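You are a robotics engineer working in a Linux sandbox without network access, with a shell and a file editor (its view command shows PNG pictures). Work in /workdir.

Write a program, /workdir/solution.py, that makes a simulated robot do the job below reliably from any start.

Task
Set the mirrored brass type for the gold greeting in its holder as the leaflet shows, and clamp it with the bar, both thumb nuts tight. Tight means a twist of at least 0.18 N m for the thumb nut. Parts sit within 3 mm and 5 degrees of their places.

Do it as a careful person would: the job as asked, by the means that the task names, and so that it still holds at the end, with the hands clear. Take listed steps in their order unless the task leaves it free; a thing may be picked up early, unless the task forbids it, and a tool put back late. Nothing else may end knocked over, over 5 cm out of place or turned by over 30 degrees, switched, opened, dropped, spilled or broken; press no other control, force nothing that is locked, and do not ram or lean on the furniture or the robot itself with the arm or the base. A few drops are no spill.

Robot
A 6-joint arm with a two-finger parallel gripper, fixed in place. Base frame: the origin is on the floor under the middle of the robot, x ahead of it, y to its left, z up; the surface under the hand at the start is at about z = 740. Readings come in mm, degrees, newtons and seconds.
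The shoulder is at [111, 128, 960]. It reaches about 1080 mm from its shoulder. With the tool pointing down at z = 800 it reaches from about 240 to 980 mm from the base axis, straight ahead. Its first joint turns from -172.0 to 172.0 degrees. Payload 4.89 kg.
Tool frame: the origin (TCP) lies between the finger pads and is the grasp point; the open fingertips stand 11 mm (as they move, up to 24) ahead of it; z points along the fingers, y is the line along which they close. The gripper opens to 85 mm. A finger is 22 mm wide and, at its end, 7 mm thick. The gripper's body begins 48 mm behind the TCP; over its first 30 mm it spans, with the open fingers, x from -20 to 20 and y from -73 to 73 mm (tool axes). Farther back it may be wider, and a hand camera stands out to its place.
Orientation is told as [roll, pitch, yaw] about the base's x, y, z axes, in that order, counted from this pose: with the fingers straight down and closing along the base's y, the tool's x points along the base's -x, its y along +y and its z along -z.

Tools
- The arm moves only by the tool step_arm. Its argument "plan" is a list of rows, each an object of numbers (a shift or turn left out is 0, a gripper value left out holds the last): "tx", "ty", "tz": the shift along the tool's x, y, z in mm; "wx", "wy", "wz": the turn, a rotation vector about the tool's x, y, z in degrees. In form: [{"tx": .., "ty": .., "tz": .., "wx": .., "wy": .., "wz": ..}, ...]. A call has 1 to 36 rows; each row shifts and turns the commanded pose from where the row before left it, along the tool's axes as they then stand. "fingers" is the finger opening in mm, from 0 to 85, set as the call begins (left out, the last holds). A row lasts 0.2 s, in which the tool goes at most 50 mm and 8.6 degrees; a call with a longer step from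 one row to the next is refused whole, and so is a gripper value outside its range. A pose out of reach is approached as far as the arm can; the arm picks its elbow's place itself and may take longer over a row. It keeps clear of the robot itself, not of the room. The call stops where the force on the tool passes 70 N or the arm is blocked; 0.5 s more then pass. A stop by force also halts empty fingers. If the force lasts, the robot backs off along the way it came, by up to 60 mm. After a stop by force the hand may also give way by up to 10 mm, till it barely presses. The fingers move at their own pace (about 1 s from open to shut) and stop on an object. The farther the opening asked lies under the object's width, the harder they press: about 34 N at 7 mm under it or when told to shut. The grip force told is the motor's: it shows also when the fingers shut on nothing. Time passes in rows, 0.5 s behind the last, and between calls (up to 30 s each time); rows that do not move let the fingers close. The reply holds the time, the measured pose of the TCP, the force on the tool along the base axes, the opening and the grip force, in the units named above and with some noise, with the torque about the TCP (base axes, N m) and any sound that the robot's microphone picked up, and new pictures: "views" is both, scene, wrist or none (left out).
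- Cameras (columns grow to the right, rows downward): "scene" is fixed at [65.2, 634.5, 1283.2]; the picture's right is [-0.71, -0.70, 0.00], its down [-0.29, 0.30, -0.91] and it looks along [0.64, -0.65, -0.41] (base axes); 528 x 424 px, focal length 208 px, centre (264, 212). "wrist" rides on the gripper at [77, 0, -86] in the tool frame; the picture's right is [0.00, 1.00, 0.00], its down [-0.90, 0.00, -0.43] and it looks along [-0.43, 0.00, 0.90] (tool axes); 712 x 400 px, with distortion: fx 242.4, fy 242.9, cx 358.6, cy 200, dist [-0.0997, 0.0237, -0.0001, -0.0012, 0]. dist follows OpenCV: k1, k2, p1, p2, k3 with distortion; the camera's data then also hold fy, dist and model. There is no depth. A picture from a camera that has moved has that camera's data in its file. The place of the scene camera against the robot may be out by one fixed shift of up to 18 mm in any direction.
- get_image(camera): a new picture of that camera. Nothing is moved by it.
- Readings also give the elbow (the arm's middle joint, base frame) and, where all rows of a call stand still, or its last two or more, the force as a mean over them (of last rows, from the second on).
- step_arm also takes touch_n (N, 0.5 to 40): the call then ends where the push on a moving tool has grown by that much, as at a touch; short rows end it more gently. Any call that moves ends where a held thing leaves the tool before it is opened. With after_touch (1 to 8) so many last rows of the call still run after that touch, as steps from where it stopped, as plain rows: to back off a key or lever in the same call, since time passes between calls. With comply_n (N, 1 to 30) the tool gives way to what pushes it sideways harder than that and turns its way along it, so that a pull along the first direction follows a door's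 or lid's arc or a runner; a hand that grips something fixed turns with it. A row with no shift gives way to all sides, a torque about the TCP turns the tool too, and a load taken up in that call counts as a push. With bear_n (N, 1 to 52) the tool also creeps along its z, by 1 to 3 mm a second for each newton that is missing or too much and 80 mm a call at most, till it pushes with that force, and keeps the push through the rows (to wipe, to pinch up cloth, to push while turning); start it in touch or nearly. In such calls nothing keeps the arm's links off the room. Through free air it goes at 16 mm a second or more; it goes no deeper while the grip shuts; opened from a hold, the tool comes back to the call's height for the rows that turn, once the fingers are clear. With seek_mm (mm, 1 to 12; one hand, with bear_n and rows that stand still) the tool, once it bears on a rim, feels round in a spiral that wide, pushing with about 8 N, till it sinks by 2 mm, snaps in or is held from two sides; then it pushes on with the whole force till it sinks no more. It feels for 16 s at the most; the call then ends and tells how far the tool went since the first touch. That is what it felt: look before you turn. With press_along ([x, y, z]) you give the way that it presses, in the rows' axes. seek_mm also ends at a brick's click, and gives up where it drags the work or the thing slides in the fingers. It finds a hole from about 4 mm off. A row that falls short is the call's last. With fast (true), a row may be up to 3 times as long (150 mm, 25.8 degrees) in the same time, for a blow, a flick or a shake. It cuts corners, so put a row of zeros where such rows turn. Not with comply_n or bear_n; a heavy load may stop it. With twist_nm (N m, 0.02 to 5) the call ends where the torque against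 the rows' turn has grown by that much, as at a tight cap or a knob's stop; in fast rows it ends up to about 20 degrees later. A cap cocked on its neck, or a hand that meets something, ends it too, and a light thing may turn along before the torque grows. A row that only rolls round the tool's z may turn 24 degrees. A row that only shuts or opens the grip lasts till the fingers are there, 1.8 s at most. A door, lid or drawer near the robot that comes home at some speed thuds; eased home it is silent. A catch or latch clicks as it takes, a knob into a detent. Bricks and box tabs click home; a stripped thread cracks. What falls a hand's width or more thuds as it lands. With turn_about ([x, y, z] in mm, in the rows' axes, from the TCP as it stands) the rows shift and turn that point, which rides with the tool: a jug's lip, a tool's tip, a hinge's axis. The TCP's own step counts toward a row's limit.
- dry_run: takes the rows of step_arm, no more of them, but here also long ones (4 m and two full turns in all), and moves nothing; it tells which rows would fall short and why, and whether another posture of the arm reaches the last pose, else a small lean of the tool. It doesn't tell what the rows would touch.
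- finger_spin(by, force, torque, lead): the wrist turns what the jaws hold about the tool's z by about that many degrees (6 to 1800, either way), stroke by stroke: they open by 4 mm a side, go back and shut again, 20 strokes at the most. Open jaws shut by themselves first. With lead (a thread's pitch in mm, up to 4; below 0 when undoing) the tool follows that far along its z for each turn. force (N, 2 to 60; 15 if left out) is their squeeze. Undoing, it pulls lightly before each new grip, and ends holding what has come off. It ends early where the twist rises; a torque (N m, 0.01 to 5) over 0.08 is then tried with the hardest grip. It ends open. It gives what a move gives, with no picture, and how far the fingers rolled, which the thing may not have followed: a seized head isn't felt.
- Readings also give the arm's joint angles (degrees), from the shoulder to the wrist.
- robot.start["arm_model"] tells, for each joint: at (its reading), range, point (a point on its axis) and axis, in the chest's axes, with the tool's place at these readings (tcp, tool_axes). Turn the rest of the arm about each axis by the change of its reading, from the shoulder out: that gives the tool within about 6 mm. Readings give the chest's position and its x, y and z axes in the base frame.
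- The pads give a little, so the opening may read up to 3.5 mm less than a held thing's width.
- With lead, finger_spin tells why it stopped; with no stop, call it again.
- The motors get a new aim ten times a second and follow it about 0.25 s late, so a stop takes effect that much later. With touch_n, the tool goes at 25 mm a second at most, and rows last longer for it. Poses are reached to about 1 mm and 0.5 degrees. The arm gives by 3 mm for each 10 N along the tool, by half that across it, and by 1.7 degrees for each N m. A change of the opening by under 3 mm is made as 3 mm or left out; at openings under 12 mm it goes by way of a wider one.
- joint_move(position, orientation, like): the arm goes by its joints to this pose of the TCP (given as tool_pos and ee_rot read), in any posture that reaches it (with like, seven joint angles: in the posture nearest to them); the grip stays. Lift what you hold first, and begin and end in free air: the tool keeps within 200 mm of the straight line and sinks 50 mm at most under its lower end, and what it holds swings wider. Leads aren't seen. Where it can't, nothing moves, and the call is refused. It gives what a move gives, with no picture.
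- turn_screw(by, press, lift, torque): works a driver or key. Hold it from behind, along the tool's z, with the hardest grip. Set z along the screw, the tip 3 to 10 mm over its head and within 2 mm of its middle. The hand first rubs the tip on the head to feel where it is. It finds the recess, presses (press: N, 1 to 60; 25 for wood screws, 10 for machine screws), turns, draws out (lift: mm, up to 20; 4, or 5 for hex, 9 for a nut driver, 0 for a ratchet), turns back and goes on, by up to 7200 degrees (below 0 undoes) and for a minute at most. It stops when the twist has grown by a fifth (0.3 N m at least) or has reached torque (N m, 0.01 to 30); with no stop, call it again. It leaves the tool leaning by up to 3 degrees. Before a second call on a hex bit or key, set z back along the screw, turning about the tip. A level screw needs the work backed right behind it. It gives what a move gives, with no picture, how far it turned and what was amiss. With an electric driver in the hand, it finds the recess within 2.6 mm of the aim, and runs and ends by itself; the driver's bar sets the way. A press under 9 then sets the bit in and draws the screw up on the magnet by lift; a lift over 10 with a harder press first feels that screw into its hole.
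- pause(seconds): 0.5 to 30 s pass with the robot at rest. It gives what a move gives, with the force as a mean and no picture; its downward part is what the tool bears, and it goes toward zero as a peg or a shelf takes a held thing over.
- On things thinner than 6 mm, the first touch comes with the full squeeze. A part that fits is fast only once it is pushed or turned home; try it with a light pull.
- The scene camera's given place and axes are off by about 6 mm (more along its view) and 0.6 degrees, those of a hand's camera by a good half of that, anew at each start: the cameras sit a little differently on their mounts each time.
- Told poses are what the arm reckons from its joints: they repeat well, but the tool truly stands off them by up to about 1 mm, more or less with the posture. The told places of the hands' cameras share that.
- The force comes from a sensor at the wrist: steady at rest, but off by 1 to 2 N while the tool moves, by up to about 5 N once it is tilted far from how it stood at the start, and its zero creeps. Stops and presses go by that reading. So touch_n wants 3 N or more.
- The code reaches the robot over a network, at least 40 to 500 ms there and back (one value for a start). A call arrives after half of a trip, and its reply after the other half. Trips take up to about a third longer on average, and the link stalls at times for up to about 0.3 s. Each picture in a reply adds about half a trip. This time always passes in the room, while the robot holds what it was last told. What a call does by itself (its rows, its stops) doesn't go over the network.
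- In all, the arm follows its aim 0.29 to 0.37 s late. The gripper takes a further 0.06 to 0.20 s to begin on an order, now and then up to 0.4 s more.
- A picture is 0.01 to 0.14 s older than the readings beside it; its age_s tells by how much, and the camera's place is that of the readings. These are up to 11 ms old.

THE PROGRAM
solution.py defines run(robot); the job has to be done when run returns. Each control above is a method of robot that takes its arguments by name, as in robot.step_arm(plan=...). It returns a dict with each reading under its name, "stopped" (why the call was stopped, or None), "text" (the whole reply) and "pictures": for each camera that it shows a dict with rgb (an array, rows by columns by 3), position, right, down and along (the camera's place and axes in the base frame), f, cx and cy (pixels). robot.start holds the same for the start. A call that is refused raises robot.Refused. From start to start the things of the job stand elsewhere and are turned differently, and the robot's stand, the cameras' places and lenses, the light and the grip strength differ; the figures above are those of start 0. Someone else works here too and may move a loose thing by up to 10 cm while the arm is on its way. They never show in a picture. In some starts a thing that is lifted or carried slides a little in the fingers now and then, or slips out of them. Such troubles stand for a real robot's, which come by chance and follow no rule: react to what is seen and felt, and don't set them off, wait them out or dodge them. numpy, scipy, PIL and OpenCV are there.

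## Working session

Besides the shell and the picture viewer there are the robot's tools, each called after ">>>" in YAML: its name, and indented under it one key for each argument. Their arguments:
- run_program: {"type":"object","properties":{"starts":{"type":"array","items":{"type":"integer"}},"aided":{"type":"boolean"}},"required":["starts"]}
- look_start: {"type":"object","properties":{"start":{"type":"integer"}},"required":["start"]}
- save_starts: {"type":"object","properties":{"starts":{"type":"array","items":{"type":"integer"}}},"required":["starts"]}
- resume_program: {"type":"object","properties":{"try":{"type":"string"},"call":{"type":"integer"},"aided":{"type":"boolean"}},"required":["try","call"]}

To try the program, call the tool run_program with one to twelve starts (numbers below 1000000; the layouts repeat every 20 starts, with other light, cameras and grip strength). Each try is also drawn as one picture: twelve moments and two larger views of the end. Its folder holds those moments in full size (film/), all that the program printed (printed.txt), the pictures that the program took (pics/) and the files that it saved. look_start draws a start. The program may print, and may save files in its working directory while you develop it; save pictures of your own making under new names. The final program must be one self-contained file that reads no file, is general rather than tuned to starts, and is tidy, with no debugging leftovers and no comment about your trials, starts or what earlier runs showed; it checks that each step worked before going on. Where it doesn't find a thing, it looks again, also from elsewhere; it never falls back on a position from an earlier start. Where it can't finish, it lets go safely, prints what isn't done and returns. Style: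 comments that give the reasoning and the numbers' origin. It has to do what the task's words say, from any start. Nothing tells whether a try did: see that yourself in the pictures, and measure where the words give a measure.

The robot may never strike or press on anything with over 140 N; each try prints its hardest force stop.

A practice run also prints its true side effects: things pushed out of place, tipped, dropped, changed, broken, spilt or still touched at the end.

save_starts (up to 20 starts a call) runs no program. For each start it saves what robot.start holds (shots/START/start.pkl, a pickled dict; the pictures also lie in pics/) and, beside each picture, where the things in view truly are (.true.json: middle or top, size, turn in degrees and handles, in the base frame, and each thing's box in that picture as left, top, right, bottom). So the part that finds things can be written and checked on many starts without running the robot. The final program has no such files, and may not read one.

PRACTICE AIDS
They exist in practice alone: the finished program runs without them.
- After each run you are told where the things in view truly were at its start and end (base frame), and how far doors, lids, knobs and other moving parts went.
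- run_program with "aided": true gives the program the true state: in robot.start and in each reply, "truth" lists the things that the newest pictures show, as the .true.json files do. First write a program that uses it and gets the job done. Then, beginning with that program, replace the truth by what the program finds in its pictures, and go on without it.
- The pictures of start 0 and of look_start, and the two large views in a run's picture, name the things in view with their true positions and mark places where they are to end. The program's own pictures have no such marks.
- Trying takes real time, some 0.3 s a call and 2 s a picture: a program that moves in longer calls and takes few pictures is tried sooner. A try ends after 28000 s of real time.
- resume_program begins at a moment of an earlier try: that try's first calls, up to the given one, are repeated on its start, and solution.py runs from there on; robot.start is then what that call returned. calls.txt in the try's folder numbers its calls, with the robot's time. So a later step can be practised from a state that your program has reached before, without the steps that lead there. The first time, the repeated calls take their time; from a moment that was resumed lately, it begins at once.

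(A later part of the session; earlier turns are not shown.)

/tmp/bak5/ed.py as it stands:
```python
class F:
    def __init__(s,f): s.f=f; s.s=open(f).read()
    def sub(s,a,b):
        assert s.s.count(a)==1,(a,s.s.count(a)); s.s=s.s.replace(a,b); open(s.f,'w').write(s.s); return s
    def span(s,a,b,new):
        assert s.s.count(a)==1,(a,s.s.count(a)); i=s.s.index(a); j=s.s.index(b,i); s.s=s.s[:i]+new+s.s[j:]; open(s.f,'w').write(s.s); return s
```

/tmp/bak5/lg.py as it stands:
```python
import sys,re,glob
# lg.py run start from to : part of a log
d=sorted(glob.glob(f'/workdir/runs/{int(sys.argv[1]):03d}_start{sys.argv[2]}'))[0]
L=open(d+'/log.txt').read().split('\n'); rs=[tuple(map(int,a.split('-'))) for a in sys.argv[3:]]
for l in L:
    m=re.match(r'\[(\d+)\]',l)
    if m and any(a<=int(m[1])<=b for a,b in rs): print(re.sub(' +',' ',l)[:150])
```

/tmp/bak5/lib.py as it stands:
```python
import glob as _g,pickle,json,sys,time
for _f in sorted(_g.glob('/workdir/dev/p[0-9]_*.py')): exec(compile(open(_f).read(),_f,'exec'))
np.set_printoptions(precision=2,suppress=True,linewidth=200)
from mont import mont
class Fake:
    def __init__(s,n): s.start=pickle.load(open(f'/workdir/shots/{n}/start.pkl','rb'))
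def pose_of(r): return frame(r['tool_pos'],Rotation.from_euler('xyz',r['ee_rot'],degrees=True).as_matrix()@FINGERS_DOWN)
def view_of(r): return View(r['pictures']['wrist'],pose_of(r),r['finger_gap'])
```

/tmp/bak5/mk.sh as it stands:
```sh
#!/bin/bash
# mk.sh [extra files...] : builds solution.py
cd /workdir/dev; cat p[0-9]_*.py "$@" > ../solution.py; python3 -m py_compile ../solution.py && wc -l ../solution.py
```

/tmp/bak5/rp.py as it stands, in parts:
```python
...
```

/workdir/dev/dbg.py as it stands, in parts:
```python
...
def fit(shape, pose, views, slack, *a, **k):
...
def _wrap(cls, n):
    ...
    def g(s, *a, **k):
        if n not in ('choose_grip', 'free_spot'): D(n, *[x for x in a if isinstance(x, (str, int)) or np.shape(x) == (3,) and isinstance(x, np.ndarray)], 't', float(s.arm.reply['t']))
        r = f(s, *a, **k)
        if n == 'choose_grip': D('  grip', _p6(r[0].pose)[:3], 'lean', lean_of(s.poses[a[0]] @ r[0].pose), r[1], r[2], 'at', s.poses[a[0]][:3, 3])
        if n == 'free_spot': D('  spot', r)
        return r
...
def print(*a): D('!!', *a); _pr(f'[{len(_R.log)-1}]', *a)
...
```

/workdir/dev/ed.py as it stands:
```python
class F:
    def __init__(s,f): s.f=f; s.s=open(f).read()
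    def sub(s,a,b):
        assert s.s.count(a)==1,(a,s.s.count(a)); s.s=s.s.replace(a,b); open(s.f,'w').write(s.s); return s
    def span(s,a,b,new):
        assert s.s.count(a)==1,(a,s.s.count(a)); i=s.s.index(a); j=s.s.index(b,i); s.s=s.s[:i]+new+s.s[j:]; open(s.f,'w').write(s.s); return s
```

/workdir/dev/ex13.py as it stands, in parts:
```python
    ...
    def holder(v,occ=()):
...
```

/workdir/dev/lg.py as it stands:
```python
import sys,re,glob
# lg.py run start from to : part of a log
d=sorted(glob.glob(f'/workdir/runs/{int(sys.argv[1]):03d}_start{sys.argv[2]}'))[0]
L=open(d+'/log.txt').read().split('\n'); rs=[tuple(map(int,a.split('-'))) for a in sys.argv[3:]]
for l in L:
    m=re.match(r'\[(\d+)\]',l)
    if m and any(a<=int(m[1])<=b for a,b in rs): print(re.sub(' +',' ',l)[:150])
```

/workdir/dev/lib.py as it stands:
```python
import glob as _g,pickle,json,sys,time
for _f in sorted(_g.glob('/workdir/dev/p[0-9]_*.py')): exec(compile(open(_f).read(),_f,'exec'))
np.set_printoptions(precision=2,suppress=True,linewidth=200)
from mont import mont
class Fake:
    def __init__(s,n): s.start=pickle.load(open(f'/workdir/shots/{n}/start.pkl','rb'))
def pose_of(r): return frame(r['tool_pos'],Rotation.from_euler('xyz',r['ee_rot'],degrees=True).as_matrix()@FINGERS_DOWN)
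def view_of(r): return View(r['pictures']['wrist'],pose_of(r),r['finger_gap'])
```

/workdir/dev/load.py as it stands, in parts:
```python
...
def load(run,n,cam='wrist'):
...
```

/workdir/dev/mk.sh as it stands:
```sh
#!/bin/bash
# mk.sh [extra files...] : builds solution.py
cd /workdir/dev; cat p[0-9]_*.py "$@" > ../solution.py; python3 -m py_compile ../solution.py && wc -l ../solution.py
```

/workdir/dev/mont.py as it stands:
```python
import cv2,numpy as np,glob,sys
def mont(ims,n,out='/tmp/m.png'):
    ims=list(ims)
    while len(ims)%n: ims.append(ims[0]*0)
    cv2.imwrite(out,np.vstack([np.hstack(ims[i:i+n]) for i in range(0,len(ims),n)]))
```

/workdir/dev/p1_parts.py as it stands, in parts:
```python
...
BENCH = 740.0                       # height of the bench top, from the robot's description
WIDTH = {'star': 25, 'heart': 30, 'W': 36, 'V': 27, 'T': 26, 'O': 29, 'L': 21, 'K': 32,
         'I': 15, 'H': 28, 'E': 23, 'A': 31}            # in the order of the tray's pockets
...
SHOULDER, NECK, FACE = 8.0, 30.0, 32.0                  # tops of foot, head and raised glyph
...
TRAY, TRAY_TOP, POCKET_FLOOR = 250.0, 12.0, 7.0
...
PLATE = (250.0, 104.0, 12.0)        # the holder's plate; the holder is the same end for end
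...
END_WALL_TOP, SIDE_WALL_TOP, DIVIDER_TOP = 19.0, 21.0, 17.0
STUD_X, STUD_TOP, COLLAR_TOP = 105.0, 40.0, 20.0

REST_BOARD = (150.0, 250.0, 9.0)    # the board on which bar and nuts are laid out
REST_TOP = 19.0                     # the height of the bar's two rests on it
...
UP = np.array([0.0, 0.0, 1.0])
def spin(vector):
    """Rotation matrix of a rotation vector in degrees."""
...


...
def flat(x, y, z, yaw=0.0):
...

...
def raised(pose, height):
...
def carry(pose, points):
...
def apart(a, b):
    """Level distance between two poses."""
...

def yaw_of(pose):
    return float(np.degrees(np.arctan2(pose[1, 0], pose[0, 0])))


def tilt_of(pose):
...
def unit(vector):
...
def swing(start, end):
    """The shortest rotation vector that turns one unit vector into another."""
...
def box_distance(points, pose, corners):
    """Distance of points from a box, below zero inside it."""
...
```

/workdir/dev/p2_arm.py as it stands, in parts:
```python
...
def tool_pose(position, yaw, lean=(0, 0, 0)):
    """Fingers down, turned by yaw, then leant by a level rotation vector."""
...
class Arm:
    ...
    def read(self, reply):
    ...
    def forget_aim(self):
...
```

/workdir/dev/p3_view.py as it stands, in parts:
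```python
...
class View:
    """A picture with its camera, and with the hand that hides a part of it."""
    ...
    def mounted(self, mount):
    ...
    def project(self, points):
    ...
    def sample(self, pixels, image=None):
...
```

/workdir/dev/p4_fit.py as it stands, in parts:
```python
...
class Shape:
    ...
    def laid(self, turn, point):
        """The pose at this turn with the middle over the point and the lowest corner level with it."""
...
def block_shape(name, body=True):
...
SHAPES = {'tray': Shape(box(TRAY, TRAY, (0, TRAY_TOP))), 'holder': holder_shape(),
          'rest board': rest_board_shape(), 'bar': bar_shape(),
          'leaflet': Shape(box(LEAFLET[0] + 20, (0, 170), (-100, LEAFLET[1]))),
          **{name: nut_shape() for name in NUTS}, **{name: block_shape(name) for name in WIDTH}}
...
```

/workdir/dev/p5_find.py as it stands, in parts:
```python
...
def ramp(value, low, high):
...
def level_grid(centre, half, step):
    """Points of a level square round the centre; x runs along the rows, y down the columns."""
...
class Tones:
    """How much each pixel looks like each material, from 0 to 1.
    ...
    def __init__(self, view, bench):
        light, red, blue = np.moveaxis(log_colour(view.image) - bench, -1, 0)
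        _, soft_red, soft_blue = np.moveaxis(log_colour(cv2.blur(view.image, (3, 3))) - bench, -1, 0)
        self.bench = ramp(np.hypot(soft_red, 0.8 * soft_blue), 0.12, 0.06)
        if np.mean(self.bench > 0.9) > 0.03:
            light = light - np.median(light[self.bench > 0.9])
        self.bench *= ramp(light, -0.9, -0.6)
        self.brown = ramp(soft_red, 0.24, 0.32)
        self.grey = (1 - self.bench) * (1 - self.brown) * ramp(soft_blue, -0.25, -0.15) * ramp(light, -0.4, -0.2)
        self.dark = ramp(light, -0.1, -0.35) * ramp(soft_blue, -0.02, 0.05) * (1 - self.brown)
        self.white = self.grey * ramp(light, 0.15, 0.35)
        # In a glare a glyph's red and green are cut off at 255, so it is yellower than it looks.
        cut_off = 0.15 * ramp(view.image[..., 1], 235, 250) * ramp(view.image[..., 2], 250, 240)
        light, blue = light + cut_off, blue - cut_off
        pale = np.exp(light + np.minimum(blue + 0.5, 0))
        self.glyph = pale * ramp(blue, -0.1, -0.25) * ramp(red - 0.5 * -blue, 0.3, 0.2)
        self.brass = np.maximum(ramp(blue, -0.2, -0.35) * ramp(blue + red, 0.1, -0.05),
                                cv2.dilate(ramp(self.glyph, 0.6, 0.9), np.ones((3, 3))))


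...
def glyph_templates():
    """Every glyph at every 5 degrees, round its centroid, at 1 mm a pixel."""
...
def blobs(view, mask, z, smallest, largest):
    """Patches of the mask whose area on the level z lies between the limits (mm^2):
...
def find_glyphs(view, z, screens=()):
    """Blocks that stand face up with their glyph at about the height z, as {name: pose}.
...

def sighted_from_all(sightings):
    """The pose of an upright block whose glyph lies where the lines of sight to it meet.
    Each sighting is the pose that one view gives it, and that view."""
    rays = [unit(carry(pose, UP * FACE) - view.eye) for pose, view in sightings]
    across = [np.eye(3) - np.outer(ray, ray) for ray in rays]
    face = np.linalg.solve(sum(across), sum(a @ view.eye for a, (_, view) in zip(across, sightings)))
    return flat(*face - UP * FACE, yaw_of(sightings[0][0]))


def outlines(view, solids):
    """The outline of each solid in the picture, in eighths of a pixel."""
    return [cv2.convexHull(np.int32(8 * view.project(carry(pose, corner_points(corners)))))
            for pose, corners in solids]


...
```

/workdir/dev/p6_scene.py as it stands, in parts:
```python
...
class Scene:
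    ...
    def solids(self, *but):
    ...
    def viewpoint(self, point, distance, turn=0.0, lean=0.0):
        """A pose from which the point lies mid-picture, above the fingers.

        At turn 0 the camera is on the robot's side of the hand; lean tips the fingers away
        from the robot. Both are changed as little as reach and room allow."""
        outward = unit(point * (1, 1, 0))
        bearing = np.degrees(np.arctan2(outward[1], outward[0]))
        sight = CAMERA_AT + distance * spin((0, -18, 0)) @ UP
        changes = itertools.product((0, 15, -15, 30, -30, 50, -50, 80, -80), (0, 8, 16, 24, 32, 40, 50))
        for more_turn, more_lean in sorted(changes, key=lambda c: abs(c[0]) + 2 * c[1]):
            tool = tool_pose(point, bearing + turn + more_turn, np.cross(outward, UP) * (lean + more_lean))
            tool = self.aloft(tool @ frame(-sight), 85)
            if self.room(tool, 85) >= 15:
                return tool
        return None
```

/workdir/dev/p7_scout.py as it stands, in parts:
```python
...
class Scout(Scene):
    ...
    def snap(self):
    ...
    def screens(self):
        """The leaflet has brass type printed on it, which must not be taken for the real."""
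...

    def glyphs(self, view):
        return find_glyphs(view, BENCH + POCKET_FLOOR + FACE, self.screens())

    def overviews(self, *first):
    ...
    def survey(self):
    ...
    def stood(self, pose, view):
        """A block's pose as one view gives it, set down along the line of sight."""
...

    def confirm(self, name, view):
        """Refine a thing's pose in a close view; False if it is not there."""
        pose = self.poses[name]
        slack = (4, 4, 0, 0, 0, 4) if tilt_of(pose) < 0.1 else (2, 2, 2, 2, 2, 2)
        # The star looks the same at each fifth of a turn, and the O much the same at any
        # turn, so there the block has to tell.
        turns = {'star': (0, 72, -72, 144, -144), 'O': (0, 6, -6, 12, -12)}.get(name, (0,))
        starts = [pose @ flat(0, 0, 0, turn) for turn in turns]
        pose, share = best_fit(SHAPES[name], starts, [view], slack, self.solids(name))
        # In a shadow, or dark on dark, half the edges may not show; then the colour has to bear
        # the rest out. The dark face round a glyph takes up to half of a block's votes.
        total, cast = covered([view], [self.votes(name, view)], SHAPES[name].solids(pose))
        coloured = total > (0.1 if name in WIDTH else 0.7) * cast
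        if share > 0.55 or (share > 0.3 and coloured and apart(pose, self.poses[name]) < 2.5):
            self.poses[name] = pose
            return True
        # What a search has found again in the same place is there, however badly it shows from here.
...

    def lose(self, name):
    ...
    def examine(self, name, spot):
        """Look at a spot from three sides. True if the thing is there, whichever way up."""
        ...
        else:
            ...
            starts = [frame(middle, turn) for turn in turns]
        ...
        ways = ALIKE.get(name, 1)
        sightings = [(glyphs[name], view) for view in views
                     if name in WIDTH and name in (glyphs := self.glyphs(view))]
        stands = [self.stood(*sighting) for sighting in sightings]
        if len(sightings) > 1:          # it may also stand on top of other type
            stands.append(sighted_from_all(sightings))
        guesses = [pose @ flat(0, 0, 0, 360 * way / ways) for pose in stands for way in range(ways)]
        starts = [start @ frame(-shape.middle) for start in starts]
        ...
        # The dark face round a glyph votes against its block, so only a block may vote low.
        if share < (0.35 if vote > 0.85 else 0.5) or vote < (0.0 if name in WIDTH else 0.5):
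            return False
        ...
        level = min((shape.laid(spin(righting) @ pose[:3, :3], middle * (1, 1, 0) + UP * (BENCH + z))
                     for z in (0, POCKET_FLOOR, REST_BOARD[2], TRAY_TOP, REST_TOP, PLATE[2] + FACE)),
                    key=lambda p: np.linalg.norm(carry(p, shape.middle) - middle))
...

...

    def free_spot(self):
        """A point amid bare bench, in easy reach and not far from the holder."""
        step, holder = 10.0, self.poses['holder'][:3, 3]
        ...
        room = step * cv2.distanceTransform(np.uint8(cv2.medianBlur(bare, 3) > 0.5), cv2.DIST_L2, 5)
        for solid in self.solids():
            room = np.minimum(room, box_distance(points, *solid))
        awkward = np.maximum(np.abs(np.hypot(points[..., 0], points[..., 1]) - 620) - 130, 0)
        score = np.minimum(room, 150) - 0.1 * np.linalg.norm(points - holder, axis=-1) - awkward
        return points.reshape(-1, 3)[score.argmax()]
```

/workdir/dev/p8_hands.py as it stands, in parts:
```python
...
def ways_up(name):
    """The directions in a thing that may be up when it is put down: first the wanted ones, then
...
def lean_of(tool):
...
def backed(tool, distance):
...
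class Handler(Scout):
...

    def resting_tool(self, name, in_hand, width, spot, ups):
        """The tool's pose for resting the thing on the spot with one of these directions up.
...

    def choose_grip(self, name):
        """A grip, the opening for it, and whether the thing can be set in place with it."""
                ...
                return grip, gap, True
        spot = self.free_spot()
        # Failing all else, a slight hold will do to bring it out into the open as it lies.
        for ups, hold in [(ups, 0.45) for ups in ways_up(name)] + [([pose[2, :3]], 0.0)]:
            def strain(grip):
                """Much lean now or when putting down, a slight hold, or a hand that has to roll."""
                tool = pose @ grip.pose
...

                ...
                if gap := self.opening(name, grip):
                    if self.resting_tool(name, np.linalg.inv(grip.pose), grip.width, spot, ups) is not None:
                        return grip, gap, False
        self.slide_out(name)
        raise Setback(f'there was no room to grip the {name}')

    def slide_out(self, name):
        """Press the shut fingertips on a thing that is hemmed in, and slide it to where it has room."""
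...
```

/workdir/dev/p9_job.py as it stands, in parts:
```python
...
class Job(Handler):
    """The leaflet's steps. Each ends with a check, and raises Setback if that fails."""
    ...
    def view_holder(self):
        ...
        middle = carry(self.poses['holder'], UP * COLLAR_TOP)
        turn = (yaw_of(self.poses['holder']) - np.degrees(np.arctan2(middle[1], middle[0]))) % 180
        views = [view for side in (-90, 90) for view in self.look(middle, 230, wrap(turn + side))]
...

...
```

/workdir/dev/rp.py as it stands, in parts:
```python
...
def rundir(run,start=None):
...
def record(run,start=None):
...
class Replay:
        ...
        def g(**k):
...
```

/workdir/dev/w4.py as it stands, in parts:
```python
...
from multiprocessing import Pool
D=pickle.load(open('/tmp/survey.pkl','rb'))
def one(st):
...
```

```bash
cd /workdir/dev; cat > w5.py <<'E'
from rp import *
D=pickle.load(open('/tmp/survey.pkl','rb'))
st=int(sys.argv[1]); S,out=D[st]; ims=[]
for i,p,tool,gap in out:
    if i in map(int,sys.argv[2:]):
        view=v=View(p,tool,gap).mounted(S['mount']); v.tones=Tones(v,S['bench']); z=779
        keys, templates = glyph_templates(); res=[]
        for window in (25, 9):
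            peak = cv2.dilate(view.tones.glyph, np.ones((window, window), np.uint8))
            m=(view.tones.glyph > 0.6 * peak) & (peak > 0.8)
            for centre,patch in blobs(view, m, z, 70, 650):
                true=min((n for n in WIDTH if n in S['poses']),key=lambda n: np.linalg.norm(S['poses'][n][:2,3]-centre[:2]))
                if np.linalg.norm(S['poses'][true][:2,3]-centre[:2])>10: continue
                picture = view.sample(view.project(level_grid(centre, 21, 1)), patch.astype(np.float32))
                picture = cv2.GaussianBlur(picture, (0, 0), 0.7).ravel()
                likeness = templates @ unit(picture - picture.mean())
                name, offset = keys[likeness.argmax()]
                pose, share = fit(block_shape(name, False), flat(*centre) @ offset, [view],(6, 6, 8, 0, 0, 5), (2.5, 2, 1.5))
                res.append(f'{true}>{name} {likeness.max():.2f} {share:.2f}')
            if window==25: m0=m
        print(i,' | '.join(sorted(res)))
        c=v.project(carry(S['poses']['tray'],UP*39)).astype(int); x0=int(np.clip(c[0]-90,0,532)); y0=int(np.clip(c[1]-90,0,220))
        cut=lambda a: cv2.resize(a[y0:y0+180,x0:x0+180],None,fx=2.5,fy=2.5,interpolation=0)
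        ims.append(np.hstack([cut(p['rgb'][:,:,::-1]), cut(np.dstack([np.uint8(np.clip(v.tones.glyph*110,0,255))]*3)), cut(np.dstack([np.uint8(m0*255)]*3))]))
cv2.imwrite('/tmp/m.png',np.vstack(ims))
E
python3 w5.py 217 8
```

```text
8 A>V 0.83 0.85 | A>V 0.83 0.85 | E>L 0.87 0.97 | E>L 0.94 0.97 | H>I 0.81 0.88 | H>I 0.87 0.88 | I>I 0.89 1.00 | I>I 0.89 1.00 | K>T 0.73 0.68 | K>T 0.73 0.68 | V>V 0.82 1.00 | V>V 0.82 1.00 | W>W 0.62 1.00 | W>W 0.62 1.00 | heart>heart 0.93 1.00 | heart>heart 0.93 1.00 | star>star 0.83 0.62 | star>star 0.83 0.62
```

View /tmp/m.png

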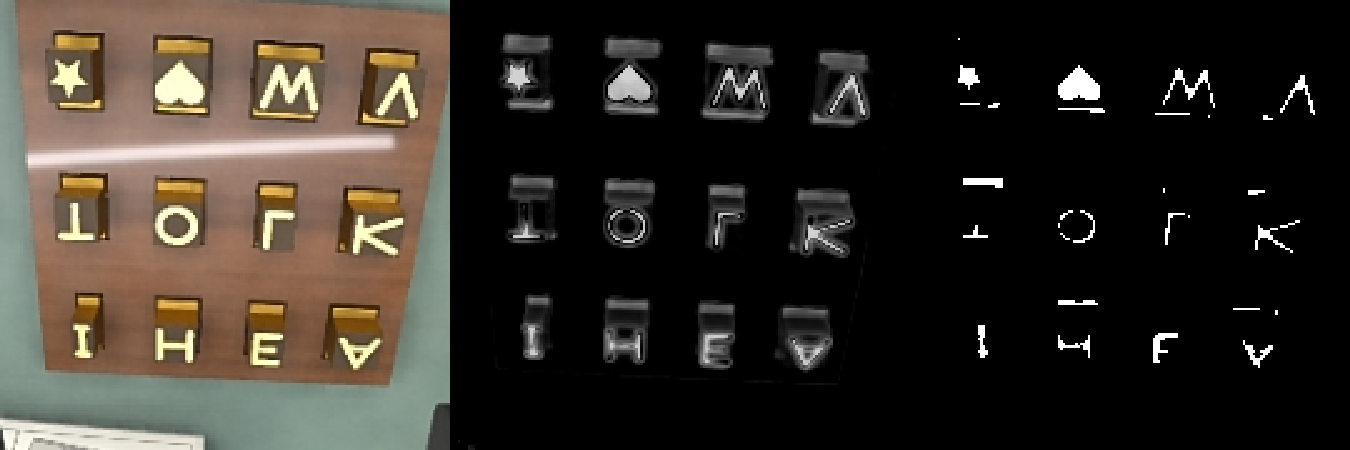

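```bash
cd /workdir/dev; python3 - <<'E'
from ed import F
f=F('p5_find.py')
f.sub('''        cut_off = 0.15 * ramp(view.image[..., 1], 235, 250) * ramp(view.image[..., 2], 250, 240)
''','''        _, g, b = np.moveaxis(view.image, -1, 0)
        cut_off = 0.15 * cv2.dilate(ramp(g, 220, 235) * ramp(g - b, 15, 25), np.ones((5, 5)))
''')
E
python3 w5.py 217 8; python3 w4.py
```

```text
8 A>A 0.97 1.00 | A>A 0.97 1.00 | E>E 0.94 1.00 | E>E 0.95 1.00 | H>H 0.97 0.99 | H>H 0.97 0.99 | I>I 0.97 1.00 | I>I 0.97 1.00 | K>K 0.96 1.00 | K>K 0.97 1.00 | L>L 0.95 1.00 | L>L 0.96 1.00 | O>O 0.97 1.00 | O>O 0.97 1.00 | T>T 0.95 1.00 | T>T 0.97 1.00 | V>V 0.98 1.00 | V>V 0.98 1.00 | W>W 0.77 1.00 | W>W 0.98 1.00 | heart>heart 0.90 1.00 | heart>heart 0.92 1.00 | star>star 0.88 0.64 | star>star 0.88 0.64
2779 2798 false 118
1 75 80 [] W V T H T
5 74 74 [(3, 'I')] 
105 72 75 [(1, 'I')] star T O
106 78 78 [(9, 'heart')] 
210 80 80 [(8, 'V')] 
217 92 94 [(4, 'I')] T I
```

```bash
cd /workdir/dev; python3 - <<'E'
from ed import F
f=F('p7_scout.py')
f.sub('''    def glyphs(self, view):
        return find_glyphs(view, BENCH + POCKET_FLOOR + FACE, self.screens())
''','''    def glyphs(self, view, stand=POCKET_FLOOR):
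        """The glyphs of blocks that stand about that high over the bench."""
        return find_glyphs(view, BENCH + stand + FACE, self.screens())
''')
f.sub('''        sightings = [(glyphs[name], view) for view in views
                     if name in WIDTH and name in (glyphs := self.glyphs(view))]
        stands = [self.stood(*sighting) for sighting in sightings]
        if len(sightings) > 1:          # it may also stand on top of other type
            stands.append(sighted_from_all(sightings))
''','''        stands = []
        if name in WIDTH:
            stands += [self.stood(glyphs[name], view) for view in views if name in (glyphs := self.glyphs(view))]
            stands += [glyphs[name] for view in views if name in (glyphs := self.glyphs(view, TYPE_TOP))]
''')
f.sub("REST_TOP, PLATE[2] + FACE)),","REST_TOP, TYPE_TOP)),")
f=F('p5_find.py')
f.span("def sighted_from_all","def outlines(view","")
f=F('p1_parts.py')
f.sub("STUD_X, STUD_TOP, COLLAR_TOP = 105.0, 40.0, 20.0\n","STUD_X, STUD_TOP, COLLAR_TOP = 105.0, 40.0, 20.0\nTYPE_TOP = PLATE[2] + FACE          # a block that slips out may come to stand on the set type\n")
E
cat > w6.py <<'E'
# w6.py RUN START NAME CALL [CALL..]: redo examine() on the three views after that call
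from rp import *
def job_at(run,start,call):
    A=pickle.load(open(rundir(run,start)+'/states.pkl','rb')); S=A[max(k for k in A if isinstance(k,int) and k<=call)]
    log=record(run,start)
    class R: pass
    R.start=log[0][2]; j=Job(R)
    for k in ('poses','last_seen','done','held','in_hand','bench'): setattr(j,k,copy.deepcopy(S[k]))
    j.arm.mount=S['mount']
    def obj(c,d):
        o=c.__new__(c); o.__dict__.update(d); return o
    j.survey_views=[obj(View,dict(v,tones=obj(Tones,v['tones']))) for v in A['views']]
    j.arm.read(log[call][2]); j.arm.forget_aim()
    return j,log
def redo(run,start,name,call,spot=None):
    j,log=job_at(run,start,call); it=iter(i for i in range(call+1,len(log)) if 'wrist' in (log[i][2].get('pictures') or {}))
    def look(*a):
        j.arm.read(log[next(it)][2]); return [j.snap()]
    j.look=look; j.poses.pop(name,None); j.last_seen.setdefault(name,j.poses['holder']); j.held=None
    L=[l for l in open(rundir(run,start)+'/log.txt') if l.startswith(f'[{call}] examine')][0]
    spot=np.array(L.split('[')[2].split(']')[0].split(),float)
    out=[]; fp=find_pose
    def spy(*a):
        r=fp(*a); out.append(r); return r
    globals()['find_pose']=spy; Job.examine.__globals__['find_pose']=spy
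    try: ok=j.examine(name,spot)
    finally: globals()['find_pose']=fp; Job.examine.__globals__['find_pose']=fp
    return ok,out[0] if out else None,j.poses.get(name)
if __name__=='__main__':
  for c in sys.argv[4:]:
    ok,r,p=redo(int(sys.argv[1]),int(sys.argv[2]),sys.argv[3],int(c))
    print(c,ok,r[0][:3,3],'tilt %.1f yaw %.1f share %.2f vote %.2f'%(tilt_of(r[0]),yaw_of(r[0]),r[1],r[2]),p is not None and p[:3,3])
E
python3 w6.py 40 220 E 392 396; python3 w6.py 40 217 star 81 91; python3 w6.py 38 214 L 161 165
```

```text
392 True [658.29 191.89 783.66] tilt 0.4 yaw 59.2 share 0.77 vote 0.60 [658.16 192.03 784.  ]
396 True [658.34 192.13 783.44] tilt 0.2 yaw 59.4 share 0.78 vote 0.62 [658.25 192.24 784.  ]
81 True [603.77 263.55 740.16] tilt 0.1 yaw 149.0 share 0.79 vote 0.12 [603.74 263.52 740.  ]
91 True [603.66 263.32 740.  ] tilt 0.1 yaw 149.2 share 0.80 vote 0.10 [603.71 263.34 740.  ]
161 True [ 604.66 -263.05  784.29] tilt 0.3 yaw 43.1 share 0.77 vote 0.18 [ 604.54 -263.11  784.  ]
165 True [ 604.92 -263.28  784.24] tilt 0.4 yaw 43.1 share 0.78 vote 0.14 [ 604.82 -263.15  784.  ]
```

```bash
cd /workdir/dev; python3 - <<'E'
from ed import F
f=F('p7_scout.py')
f.sub('''    def free_spot(self):
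        """A point amid bare bench, in easy reach and not far from the holder."""''','''    def free_spots(self, name):
        """Three points for a thing amid bare bench, in easy reach and not far from the holder."""''')
f.sub('''        for solid in self.solids():
            room = np.minimum(room, box_distance(points, *solid))''','''        for solid in self.solids(name):
            room = np.minimum(room, box_distance(points, *solid))''')
f.sub('''        return points.reshape(-1, 3)[score.argmax()]

''','''        spots = []
        for _ in range(3):
            spots.append(points.reshape(-1, 3)[score.argmax()])
            score[(np.linalg.norm(points - spots[-1], axis=-1) < 120) | (room < 50)] -= 1000
        return spots

''')
f.sub('''        if share < (0.35 if vote > 0.85 else 0.5) or vote < (0.0 if name in WIDTH else 0.5):''','''        least_vote = 0.5 if name not in WIDTH else -0.3 if share > 0.7 else 0.0
        if share < (0.35 if vote > 0.85 else 0.5) or vote < least_vote:''')
f=F('p8_hands.py')
f.span("    def resting_tool(self","    def choose_grip",'''    def resting_tool(self, name, in_hand, width, spots, ups):
        """The tool's pose for resting the thing on one of the spots with one of these directions up.
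        Where a finger would meet the bench first, the thing is left a little way to fall."""
        for up, fall, spot in itertools.product(ups, (0, 4, 12), spots):
            turn = spin(swing(unit(np.array(up, float)), UP))
            tools = [SHAPES[name].laid(spin((0, 0, yaw)) @ turn, spot + UP * fall) @ np.linalg.inv(in_hand)
                     for yaw in range(0, 360, 30)]
            if lean_of(tools[0]) > self.MAX_LEAN or (fall > 4 and name in WIDTH):
                continue
            # Best with the fingers pointing away from the robot, or the camera on its side.
            outward = unit(spot * (1, 1, 0))
            for tool in sorted(tools, key=lambda t: outward @ (t[:3, 0] - 4 * t[:3, 2]))[:8]:
                if all(self.room(t, width + 12, name) > 1 for t in (tool, backed(tool, 40), raised(tool, 60))):
                    return tool
        return None

''')
f.sub("        spot = self.free_spot()\n        # Failing","        spots = self.free_spots(name)\n        # Failing")
f.sub("grip.width, spot, ups) is not None","grip.width, spots, ups) is not None")
f.sub('''        spot = self.free_spot()
        tool = self.resting_tool(name, self.in_hand, width, spot, sum(ways_up(name), []))
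        if tool is None:
            tool = tool_pose(spot, np.degrees(np.arctan2(spot[1], spot[0])))
''','''        spots = self.free_spots(name)
        tool = self.resting_tool(name, self.in_hand, width, spots, sum(ways_up(name), []))
        if tool is None:
            tool = tool_pose(spots[0], bearing_of(spots[0]))
''')
f=F('p1_parts.py')
f.sub('''def yaw_of(pose):
    return float(np.degrees(np.arctan2(pose[1, 0], pose[0, 0])))
''','''def bearing_of(vector):
    return float(np.degrees(np.arctan2(vector[1], vector[0])))


def yaw_of(pose):
    return bearing_of(pose[:, 0])
''')
F('p6_scene.py').sub("        bearing = np.degrees(np.arctan2(outward[1], outward[0]))\n","").sub("tool_pose(point, bearing + turn + more_turn, np.cross(outward, UP) * (lean + more_lean))","tool_pose(point, bearing_of(point) + turn + more_turn,\n                             np.cross(outward, UP) * (lean + more_lean))")
F('p9_job.py').sub("np.degrees(np.arctan2(middle[1], middle[0]))","bearing_of(middle)")
s=open('dbg.py').read().replace("'free_spot'","'free_spots'").replace("D('  spot', r)","D('  spot', *[x[:2] for x in r])"); open('dbg.py','w').write(s)
E
grep -n "free_spot\|arctan2" p*.py | cut -c1-140; python3 st2.py 40 215 140; ./mk.sh dbg.py res.py cont.py
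```

```text
p1_parts.py:113:    return float(np.degrees(np.arctan2(vector[1], vector[0])))
p1_parts.py:141:    return unit(axis) * np.degrees(np.arctan2(np.linalg.norm(axis), start @ end))
p2_arm.py:110:        swivel = wrap(np.degrees(np.arctan2(tool[1, 3], tool[0, 3] - 60)
p2_arm.py:111:                                 - np.arctan2(now[1, 3], now[0, 3] - 60)))
p7_scout.py:61:                tray = flat(0, 0, BENCH, np.degrees(np.arctan2(np.cross(a, b)[:, 2].sum(), np.sum(a * b))))
p7_scout.py:311:    def free_spots(self, name):
p8_hands.py:126:        spots = self.free_spots(name)
p8_hands.py:236:        spots = self.free_spots(name)
40_215_134 resume at 134 ['star', 'W', 'I', 'T', 'H'] None
2091 ../solution.py
```

>>> resume_program:
  try: "040_start215"
  call: 134

```text
start 215: the program ran to its end; ended at 1284 s after 235 calls; force stops 0; side effects: none; picture: runs/041_start215/film.png
truly, at the start (base frame, mm): type holder middle [582.0, -218.0, 760.0], turned -26.0 degrees; brass star block middle [548.0, -30.0, 763.0], turned -78.0 degrees; letter w block middle [523.0, 87.0, 763.0], turned -78.0 degrees; letter i block middle [709.0, 4.0, 763.0], turned -78.0 degrees; letter t block middle [629.0, -13.0, 763.0], turned -78.0 degrees; letter h block middle [696.0, 63.0, 763.0], turned -78.0 degrees; letter l block middle [479.0, 210.0, 756.0], turned 113.0 degrees; letter o block middle [616.0, 46.0, 763.0], turned -78.0 degrees; letter v block middle [511.0, 146.0, 763.0], turned -78.0 degrees; letter e block middle [684.0, 122.0, 763.0], turned -78.0 degrees; brass heart block middle [536.0, 29.0, 763.0], turned -78.0 degrees; clamp bar middle [625.0, -430.0, 764.0], turned -2.0 degrees; thumb nut middle [719.0, -506.0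, 755.0], turned -6.0 degrees; letter k block middle [591.0, 163.0, 763.0], turned -78.0 degrees; letter a block middle [671.0, 180.0, 763.0], turned -78.0 degrees; type board middle [610.0, 75.0, 746.0], turned -78.0 degrees
truly, at the end (base frame, mm): type holder middle [582.0, -218.0, 760.0], turned -26.0 degrees; brass star block middle [524.0, -215.0, 768.0], turned 154.0 degrees; letter w block middle [552.0, -228.0, 768.0], turned 154.0 degrees; letter i block middle [575.0, -240.0, 768.0], turned 154.0 degrees; letter t block middle [593.0, -249.0, 768.0], turned 154.0 degrees; letter h block middle [617.0, -260.0, 768.0], turned -26.0 degrees; letter l block middle [542.0, -174.0, 768.0], turned 154.0 degrees; letter o block middle [565.0, -185.0, 768.0], turned 154.0 degrees; letter v block middle [590.0, -197.0, 768.0], turned 154.0 degrees; letter e block middle [613.0, -208.0, 768.0], turned 154.0 degrees; brass heart block middle [636.0, -220.0, 768.0], turned 154.0 degrees; clamp bar middle [582.0, -218.0, 765.0], turned -26.0 degrees; thumb nut middle [676.0, -264.0, 776.0], turned -106.0 degrees; thumb nut middle [488.0, -172.0, 776.0], turned 105.0 degrees; leaflet middle [870.0, -210.0, 873.0], turned -90.0 degrees; clamp board middle [624.0, -460.0, 749.0], turned -92.0 degrees
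[47] Setback: the L stops 3 mm above its place
[56] Setback: the L stops 4 mm above its place
[235] The type is set and clamped, both nuts tight.
```

```bash
cd /workdir/dev; python3 lg.py 41 215 20-70; echo; python3 lg.py 40 216 62-82
```

```text
[20] find_pose [ 689.7 -118.8 760. ] tilt 104.65 yaw -91.59 share 0.75 vote 0.8515306
[20] fit examine ['L'] [ 0.2 0. -0.6 -0. 2.8 0. ] 0.28
[20] spot [ 682. -117.6] [ 472. -307.6] [ 432. -607.6]
[20] grip [-0. 17.6 36.3] lean 54.65 37 False at [ 689.7 -118.8 760. ]
[22] fit confirm L [ 0. -0.4 -0.4 -0. 0.5 0.2] 1.00
[27] put_down t 458.10
[27] spot [ 682. -117.6] [ 472. -307.6] [ 432. -607.6]
[30] feel True [ 5.7 150.6 -11.6] yaw -34.54 F [ 0.3 -1. 1. ] M [ 1.3 -0.5 -1.2] gap 21.10
[32] search L t 475.30
[33] examine L [683.6 122.4 763. ] t 479.90
[36] find_pose [683. 121.6 747.2] tilt 1.26 yaw -78.00 share 0.71 vote 0.0
[36] fit examine ['L'] [ 0.3 0.1 -0. 0. 0. -0.3] 0.67
[36] grip [-3. 0. 37.8] lean 0.00 44.00 True at [683.4 121.1 747. ]
[37] fit confirm L [-0.2 0. 0. -0. 0. 0.3] 0.64
[43] fit hover L [-0. 0.1 2.4 -0. 3.4 -0.6] 0.71
[45] feel False [-0.7 0.2 11.4] yaw -0.13 F [-0.4 0.3 -1.6] M [-0.5 -0.3 0.1] gap 28.00
[46] feel True [-0.8 -0.2 3. ] yaw -0.13 F [-0.5 0.4 -1.3] M [-0.5 -0.3 0.1] gap 28.00
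[47] STOP step_arm stopped in row 6: it sank and bears again, or is held from two sides; -0.01 35.30
[47] seek True [-2. 0.3 3.3] yaw 0.32 F [-0.2 -0.4 -0.2] M [-0.2 0.1 -0.1] gap 28.00
[47] !! Setback: the L stops 3 mm above its place
[47] recover t 521.60
[49] review t 524.40
[51] set_block L 1 t 533.80
[52] fit hover L [0. 0.1 0.2 0. 0.1 0. ] 0.68
[54] feel False [-1.9 0.2 11.6] yaw -0.03 F [-0.5 0.1 -1.1] M [-0.2 -0.3 0.2] gap 28.00
[55] feel True [-2. 0.5 3.7] yaw -0.03 F [-0.1 0. 0.4] M [-0.2 0.4 0.2] gap 28.00
[56] STOP step_arm stopped in row 6: it sank and bears again, or is held from two sides; 0.01 35.20
[56] seek True [-1.7 -0. 3.5] yaw -0.00 F [-0.4 1.6 0.2] M [-0.8 0.2 0.1] gap 28.00
[56] !! Setback: the L stops 4 mm above its place
[56] recover t 550.90
[58] put_down t 553.70
[58] spot [ 682. -118.1] [ 472. -308.1] [ 432. -608.1]
[61] feel True [-101.2 -111.2 -8.4] yaw 25.85 F [-0.2 0.4 -1.2] M [-0.5 -0. 0.1] gap 28.00
[63] search L t 563.70
[64] examine L [ 470.2 -307.6 756. ] t 566.30
[67] find_pose [ 470.5 -307.3 740.1] tilt 0.53 yaw 119.37 share 0.89 vote 0.24192005
[67] fit examine ['L'] [ 0. 0.1 0. 0. 0. -0. ] 0.88
[67] review t 578.70
[69] set_block L 2 t 592.10
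[69] grip [-3. 0. 37.8] lean 0.00 44.00 True at [ 470.3 -307.3 740. ]
[70] fit confirm L [-0.1 -0. 0. 0. -0. -0.2] 0.83

[62] fit confirm W [-0.1 0.1 0. 0. 0. 0.1] 0.78
[68] fit hover W [ 0.6 0.1 -4.1 0. -0.3 0.4] 0.75
[70] feel False [-2.7 -0.7 10.8] yaw 0.02 F [-0.3 -0.3 -3. ] M [ 0.5 -0.4 0.3] gap 28.10
[71] feel True [-2.3 -0.3 4. ] yaw 0.02 F [ 0.2 0.2 -3.3] M [ 0.1 0.2 -0.1] gap 28.10
[72] seek False [-3. 0.3 0.5] yaw 1.22 F [ 2.5 -5.4 4. ] M [-2.9 -0.2 -5.4] gap 28.10
[74] feel True [-3.1 0.4 0.4] yaw 1.32 F [ 0.9 -3.6 -2.6] M [-0.9 -0.3 -2.8] gap 28.10
[75] feel True [-3.2 0.4 0.4] yaw 1.32 F [ 0.9 -4. -2.6] M [-0.7 -0.5 -2.7] gap 28.10
[77] fit sits W [-3.3 0.1 0.9 0. 0. 0.7] 1.00
[77] !! Setback: the W does not sit in its place
[77] recover t 274.40
[79] search W t 277.60
[80] examine W [735.9 332.4 768. ] t 283.10
```

```bash
cd /workdir/dev; python3 - <<'E'
from ed import F
f=F('p5_find.py')
f.sub('''        cut_off = 0.15 * cv2.dilate(ramp(g, 220, 235) * ramp(g - b, 15, 25), np.ones((5, 5)))
        light, blue = light + cut_off, blue - cut_off
        pale = np.exp(light + np.minimum(blue + 0.5, 0))
''','''        blue = blue - 0.15 * cv2.dilate(ramp(g, 220, 235) * ramp(g - b, 15, 25), np.ones((5, 5)))
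''')
f.sub('''        # In a glare a glyph's''','''        pale = np.exp(light + np.minimum(blue + 0.5, 0))
        # In a glare a glyph's''')
f=F('p7_scout.py')
f.sub('''    def confirm(self, name, view):''','''    def mistaken(self, name, pose, views):
        """Whether the glyph at this pose reads as another's in more of the views than as this
        block's. Edges alone do not tell: all those of the L are in the E too."""
        if name not in WIDTH:
            return False
        read = [other for view in views for other, found in self.glyphs(view, pose[2, 3] - BENCH).items()
                if np.linalg.norm(found[:3, 3] - pose[:3, 3]) < 8]
        return 2 * read.count(name) < len(read)

    def confirm(self, name, view):''')
f.sub('''        if share > 0.55 or (share > 0.3 and coloured and apart(pose, self.poses[name]) < 2.5):
''','''        fits = share > 0.55 or (share > 0.3 and coloured and apart(pose, self.poses[name]) < 2.5)
        if fits and not self.mistaken(name, pose, [view]):
''')
f.sub("if share < (0.35 if vote > 0.85 else 0.5) or vote < least_vote:","if share < (0.35 if vote > 0.85 else 0.5) or vote < least_vote or self.mistaken(name, pose, views):")
E
python3 w4.py; cat > w7.py <<'E'
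# identity test at every recorded pick: own name should not be 'mistaken', and how often it is positively read
from rp import *
import re
from multiprocessing import Pool
def one(d):
    log=pickle.load(open(d+'/rec.pkl','rb')); A=pickle.load(open(d+'/states.pkl','rb')); S=A[min(k for k in A if isinstance(k,int))]
    out=[]; at=None
    for l in open(d+'/log.txt'):
        if ' grip [' in l: at=np.array(l.split(' at [')[1].split(']')[0].split(),float) if 'True' in l else None
        m=re.match(r'\[(\d+)\] +fit confirm (\w+) \[.*\] ([\d.]+)',l)
        if m and m[2] in WIDTH and at is not None and float(m[3])>0.3:
            r=log[int(m[1])][2]; p=dict(r['pictures']['wrist']); p['rgb']=cv2.imdecode(p['rgb'],1)
            v=View(p,pose_of(r),r['finger_gap']).mounted(S['mount']); v.tones=Tones(v,S['bench'])
            read=[o for o,g in find_glyphs(v,at[2]+FACE).items() if np.linalg.norm(g[:3,3]-at)<8]
            out.append((d[14:],int(m[1]),m[2],read))
    return out
with Pool(2) as P: R=sum(P.map(one,sorted(glob.glob('/workdir/runs/03[78]_*')+glob.glob('/workdir/runs/040_*'))),[])
print(len(R),'own',sum(r[2] in r[3] for r in R),'none',[(r[0],r[1],r[2]) for r in R if not r[3]],'wrong',[r for r in R if r[3] and r[2] not in r[3]])
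E
python3 w7.py
```

```text
2779 2798 false 118
1 76 80 [] V T V T
5 74 74 [(3, 'I')] 
105 72 75 [(1, 'I')] star T O
106 78 78 [(9, 'heart')] 
210 80 80 [(8, 'V')] 
217 92 94 [(4, 'I')] T I
285 own 282 none [('037_start107', 183, 'O'), ('038_start211', 186, 'V'), ('038_start211', 215, 'E')] wrong []
```

```bash
cd /workdir/dev; sed -i "s/    R.start=log\[0\]\[2\]; j=Job(R)/    R.start=dict(A['start'],**log[0][2]); R.start.setdefault('pictures',{}); j=Job(R)/" w6.py; python3 w6.py 41 215 L 33 64;  python3 w6.py 40 217 star 81; python3 w6.py 40 220 E 392; ./mk.sh dbg.py inject.py
```

```text
33 False [682.97 121.61 747.24] tilt 1.3 yaw -78.0 share 0.71 vote 0.00 False
64 True [ 470.5  -307.25  740.11] tilt 0.5 yaw 119.4 share 0.89 vote 0.24 [ 470.26 -307.34  740.  ]
81 True [603.77 263.55 740.16] tilt 0.1 yaw 149.0 share 0.79 vote 0.09 [603.74 263.52 740.  ]
392 True [658.29 191.89 783.66] tilt 0.4 yaw 59.2 share 0.77 vote 0.59 [658.16 192.03 784.  ]
2108 ../solution.py
```

```bash
cd /workdir/dev; python3 - <<'E'
from ed import F
f=F('p8_hands.py')
f.sub('''        self.slide_out(name)
        raise''','''        # A thing that was only seen from afar is looked at closely before it is pressed on.
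        if name in self.last_seen:
            self.slide_out(name)
        else:
            self.lose(name)
        raise''')
E
./mk.sh dbg.py inject.py
```

```text
2112 ../solution.py
```

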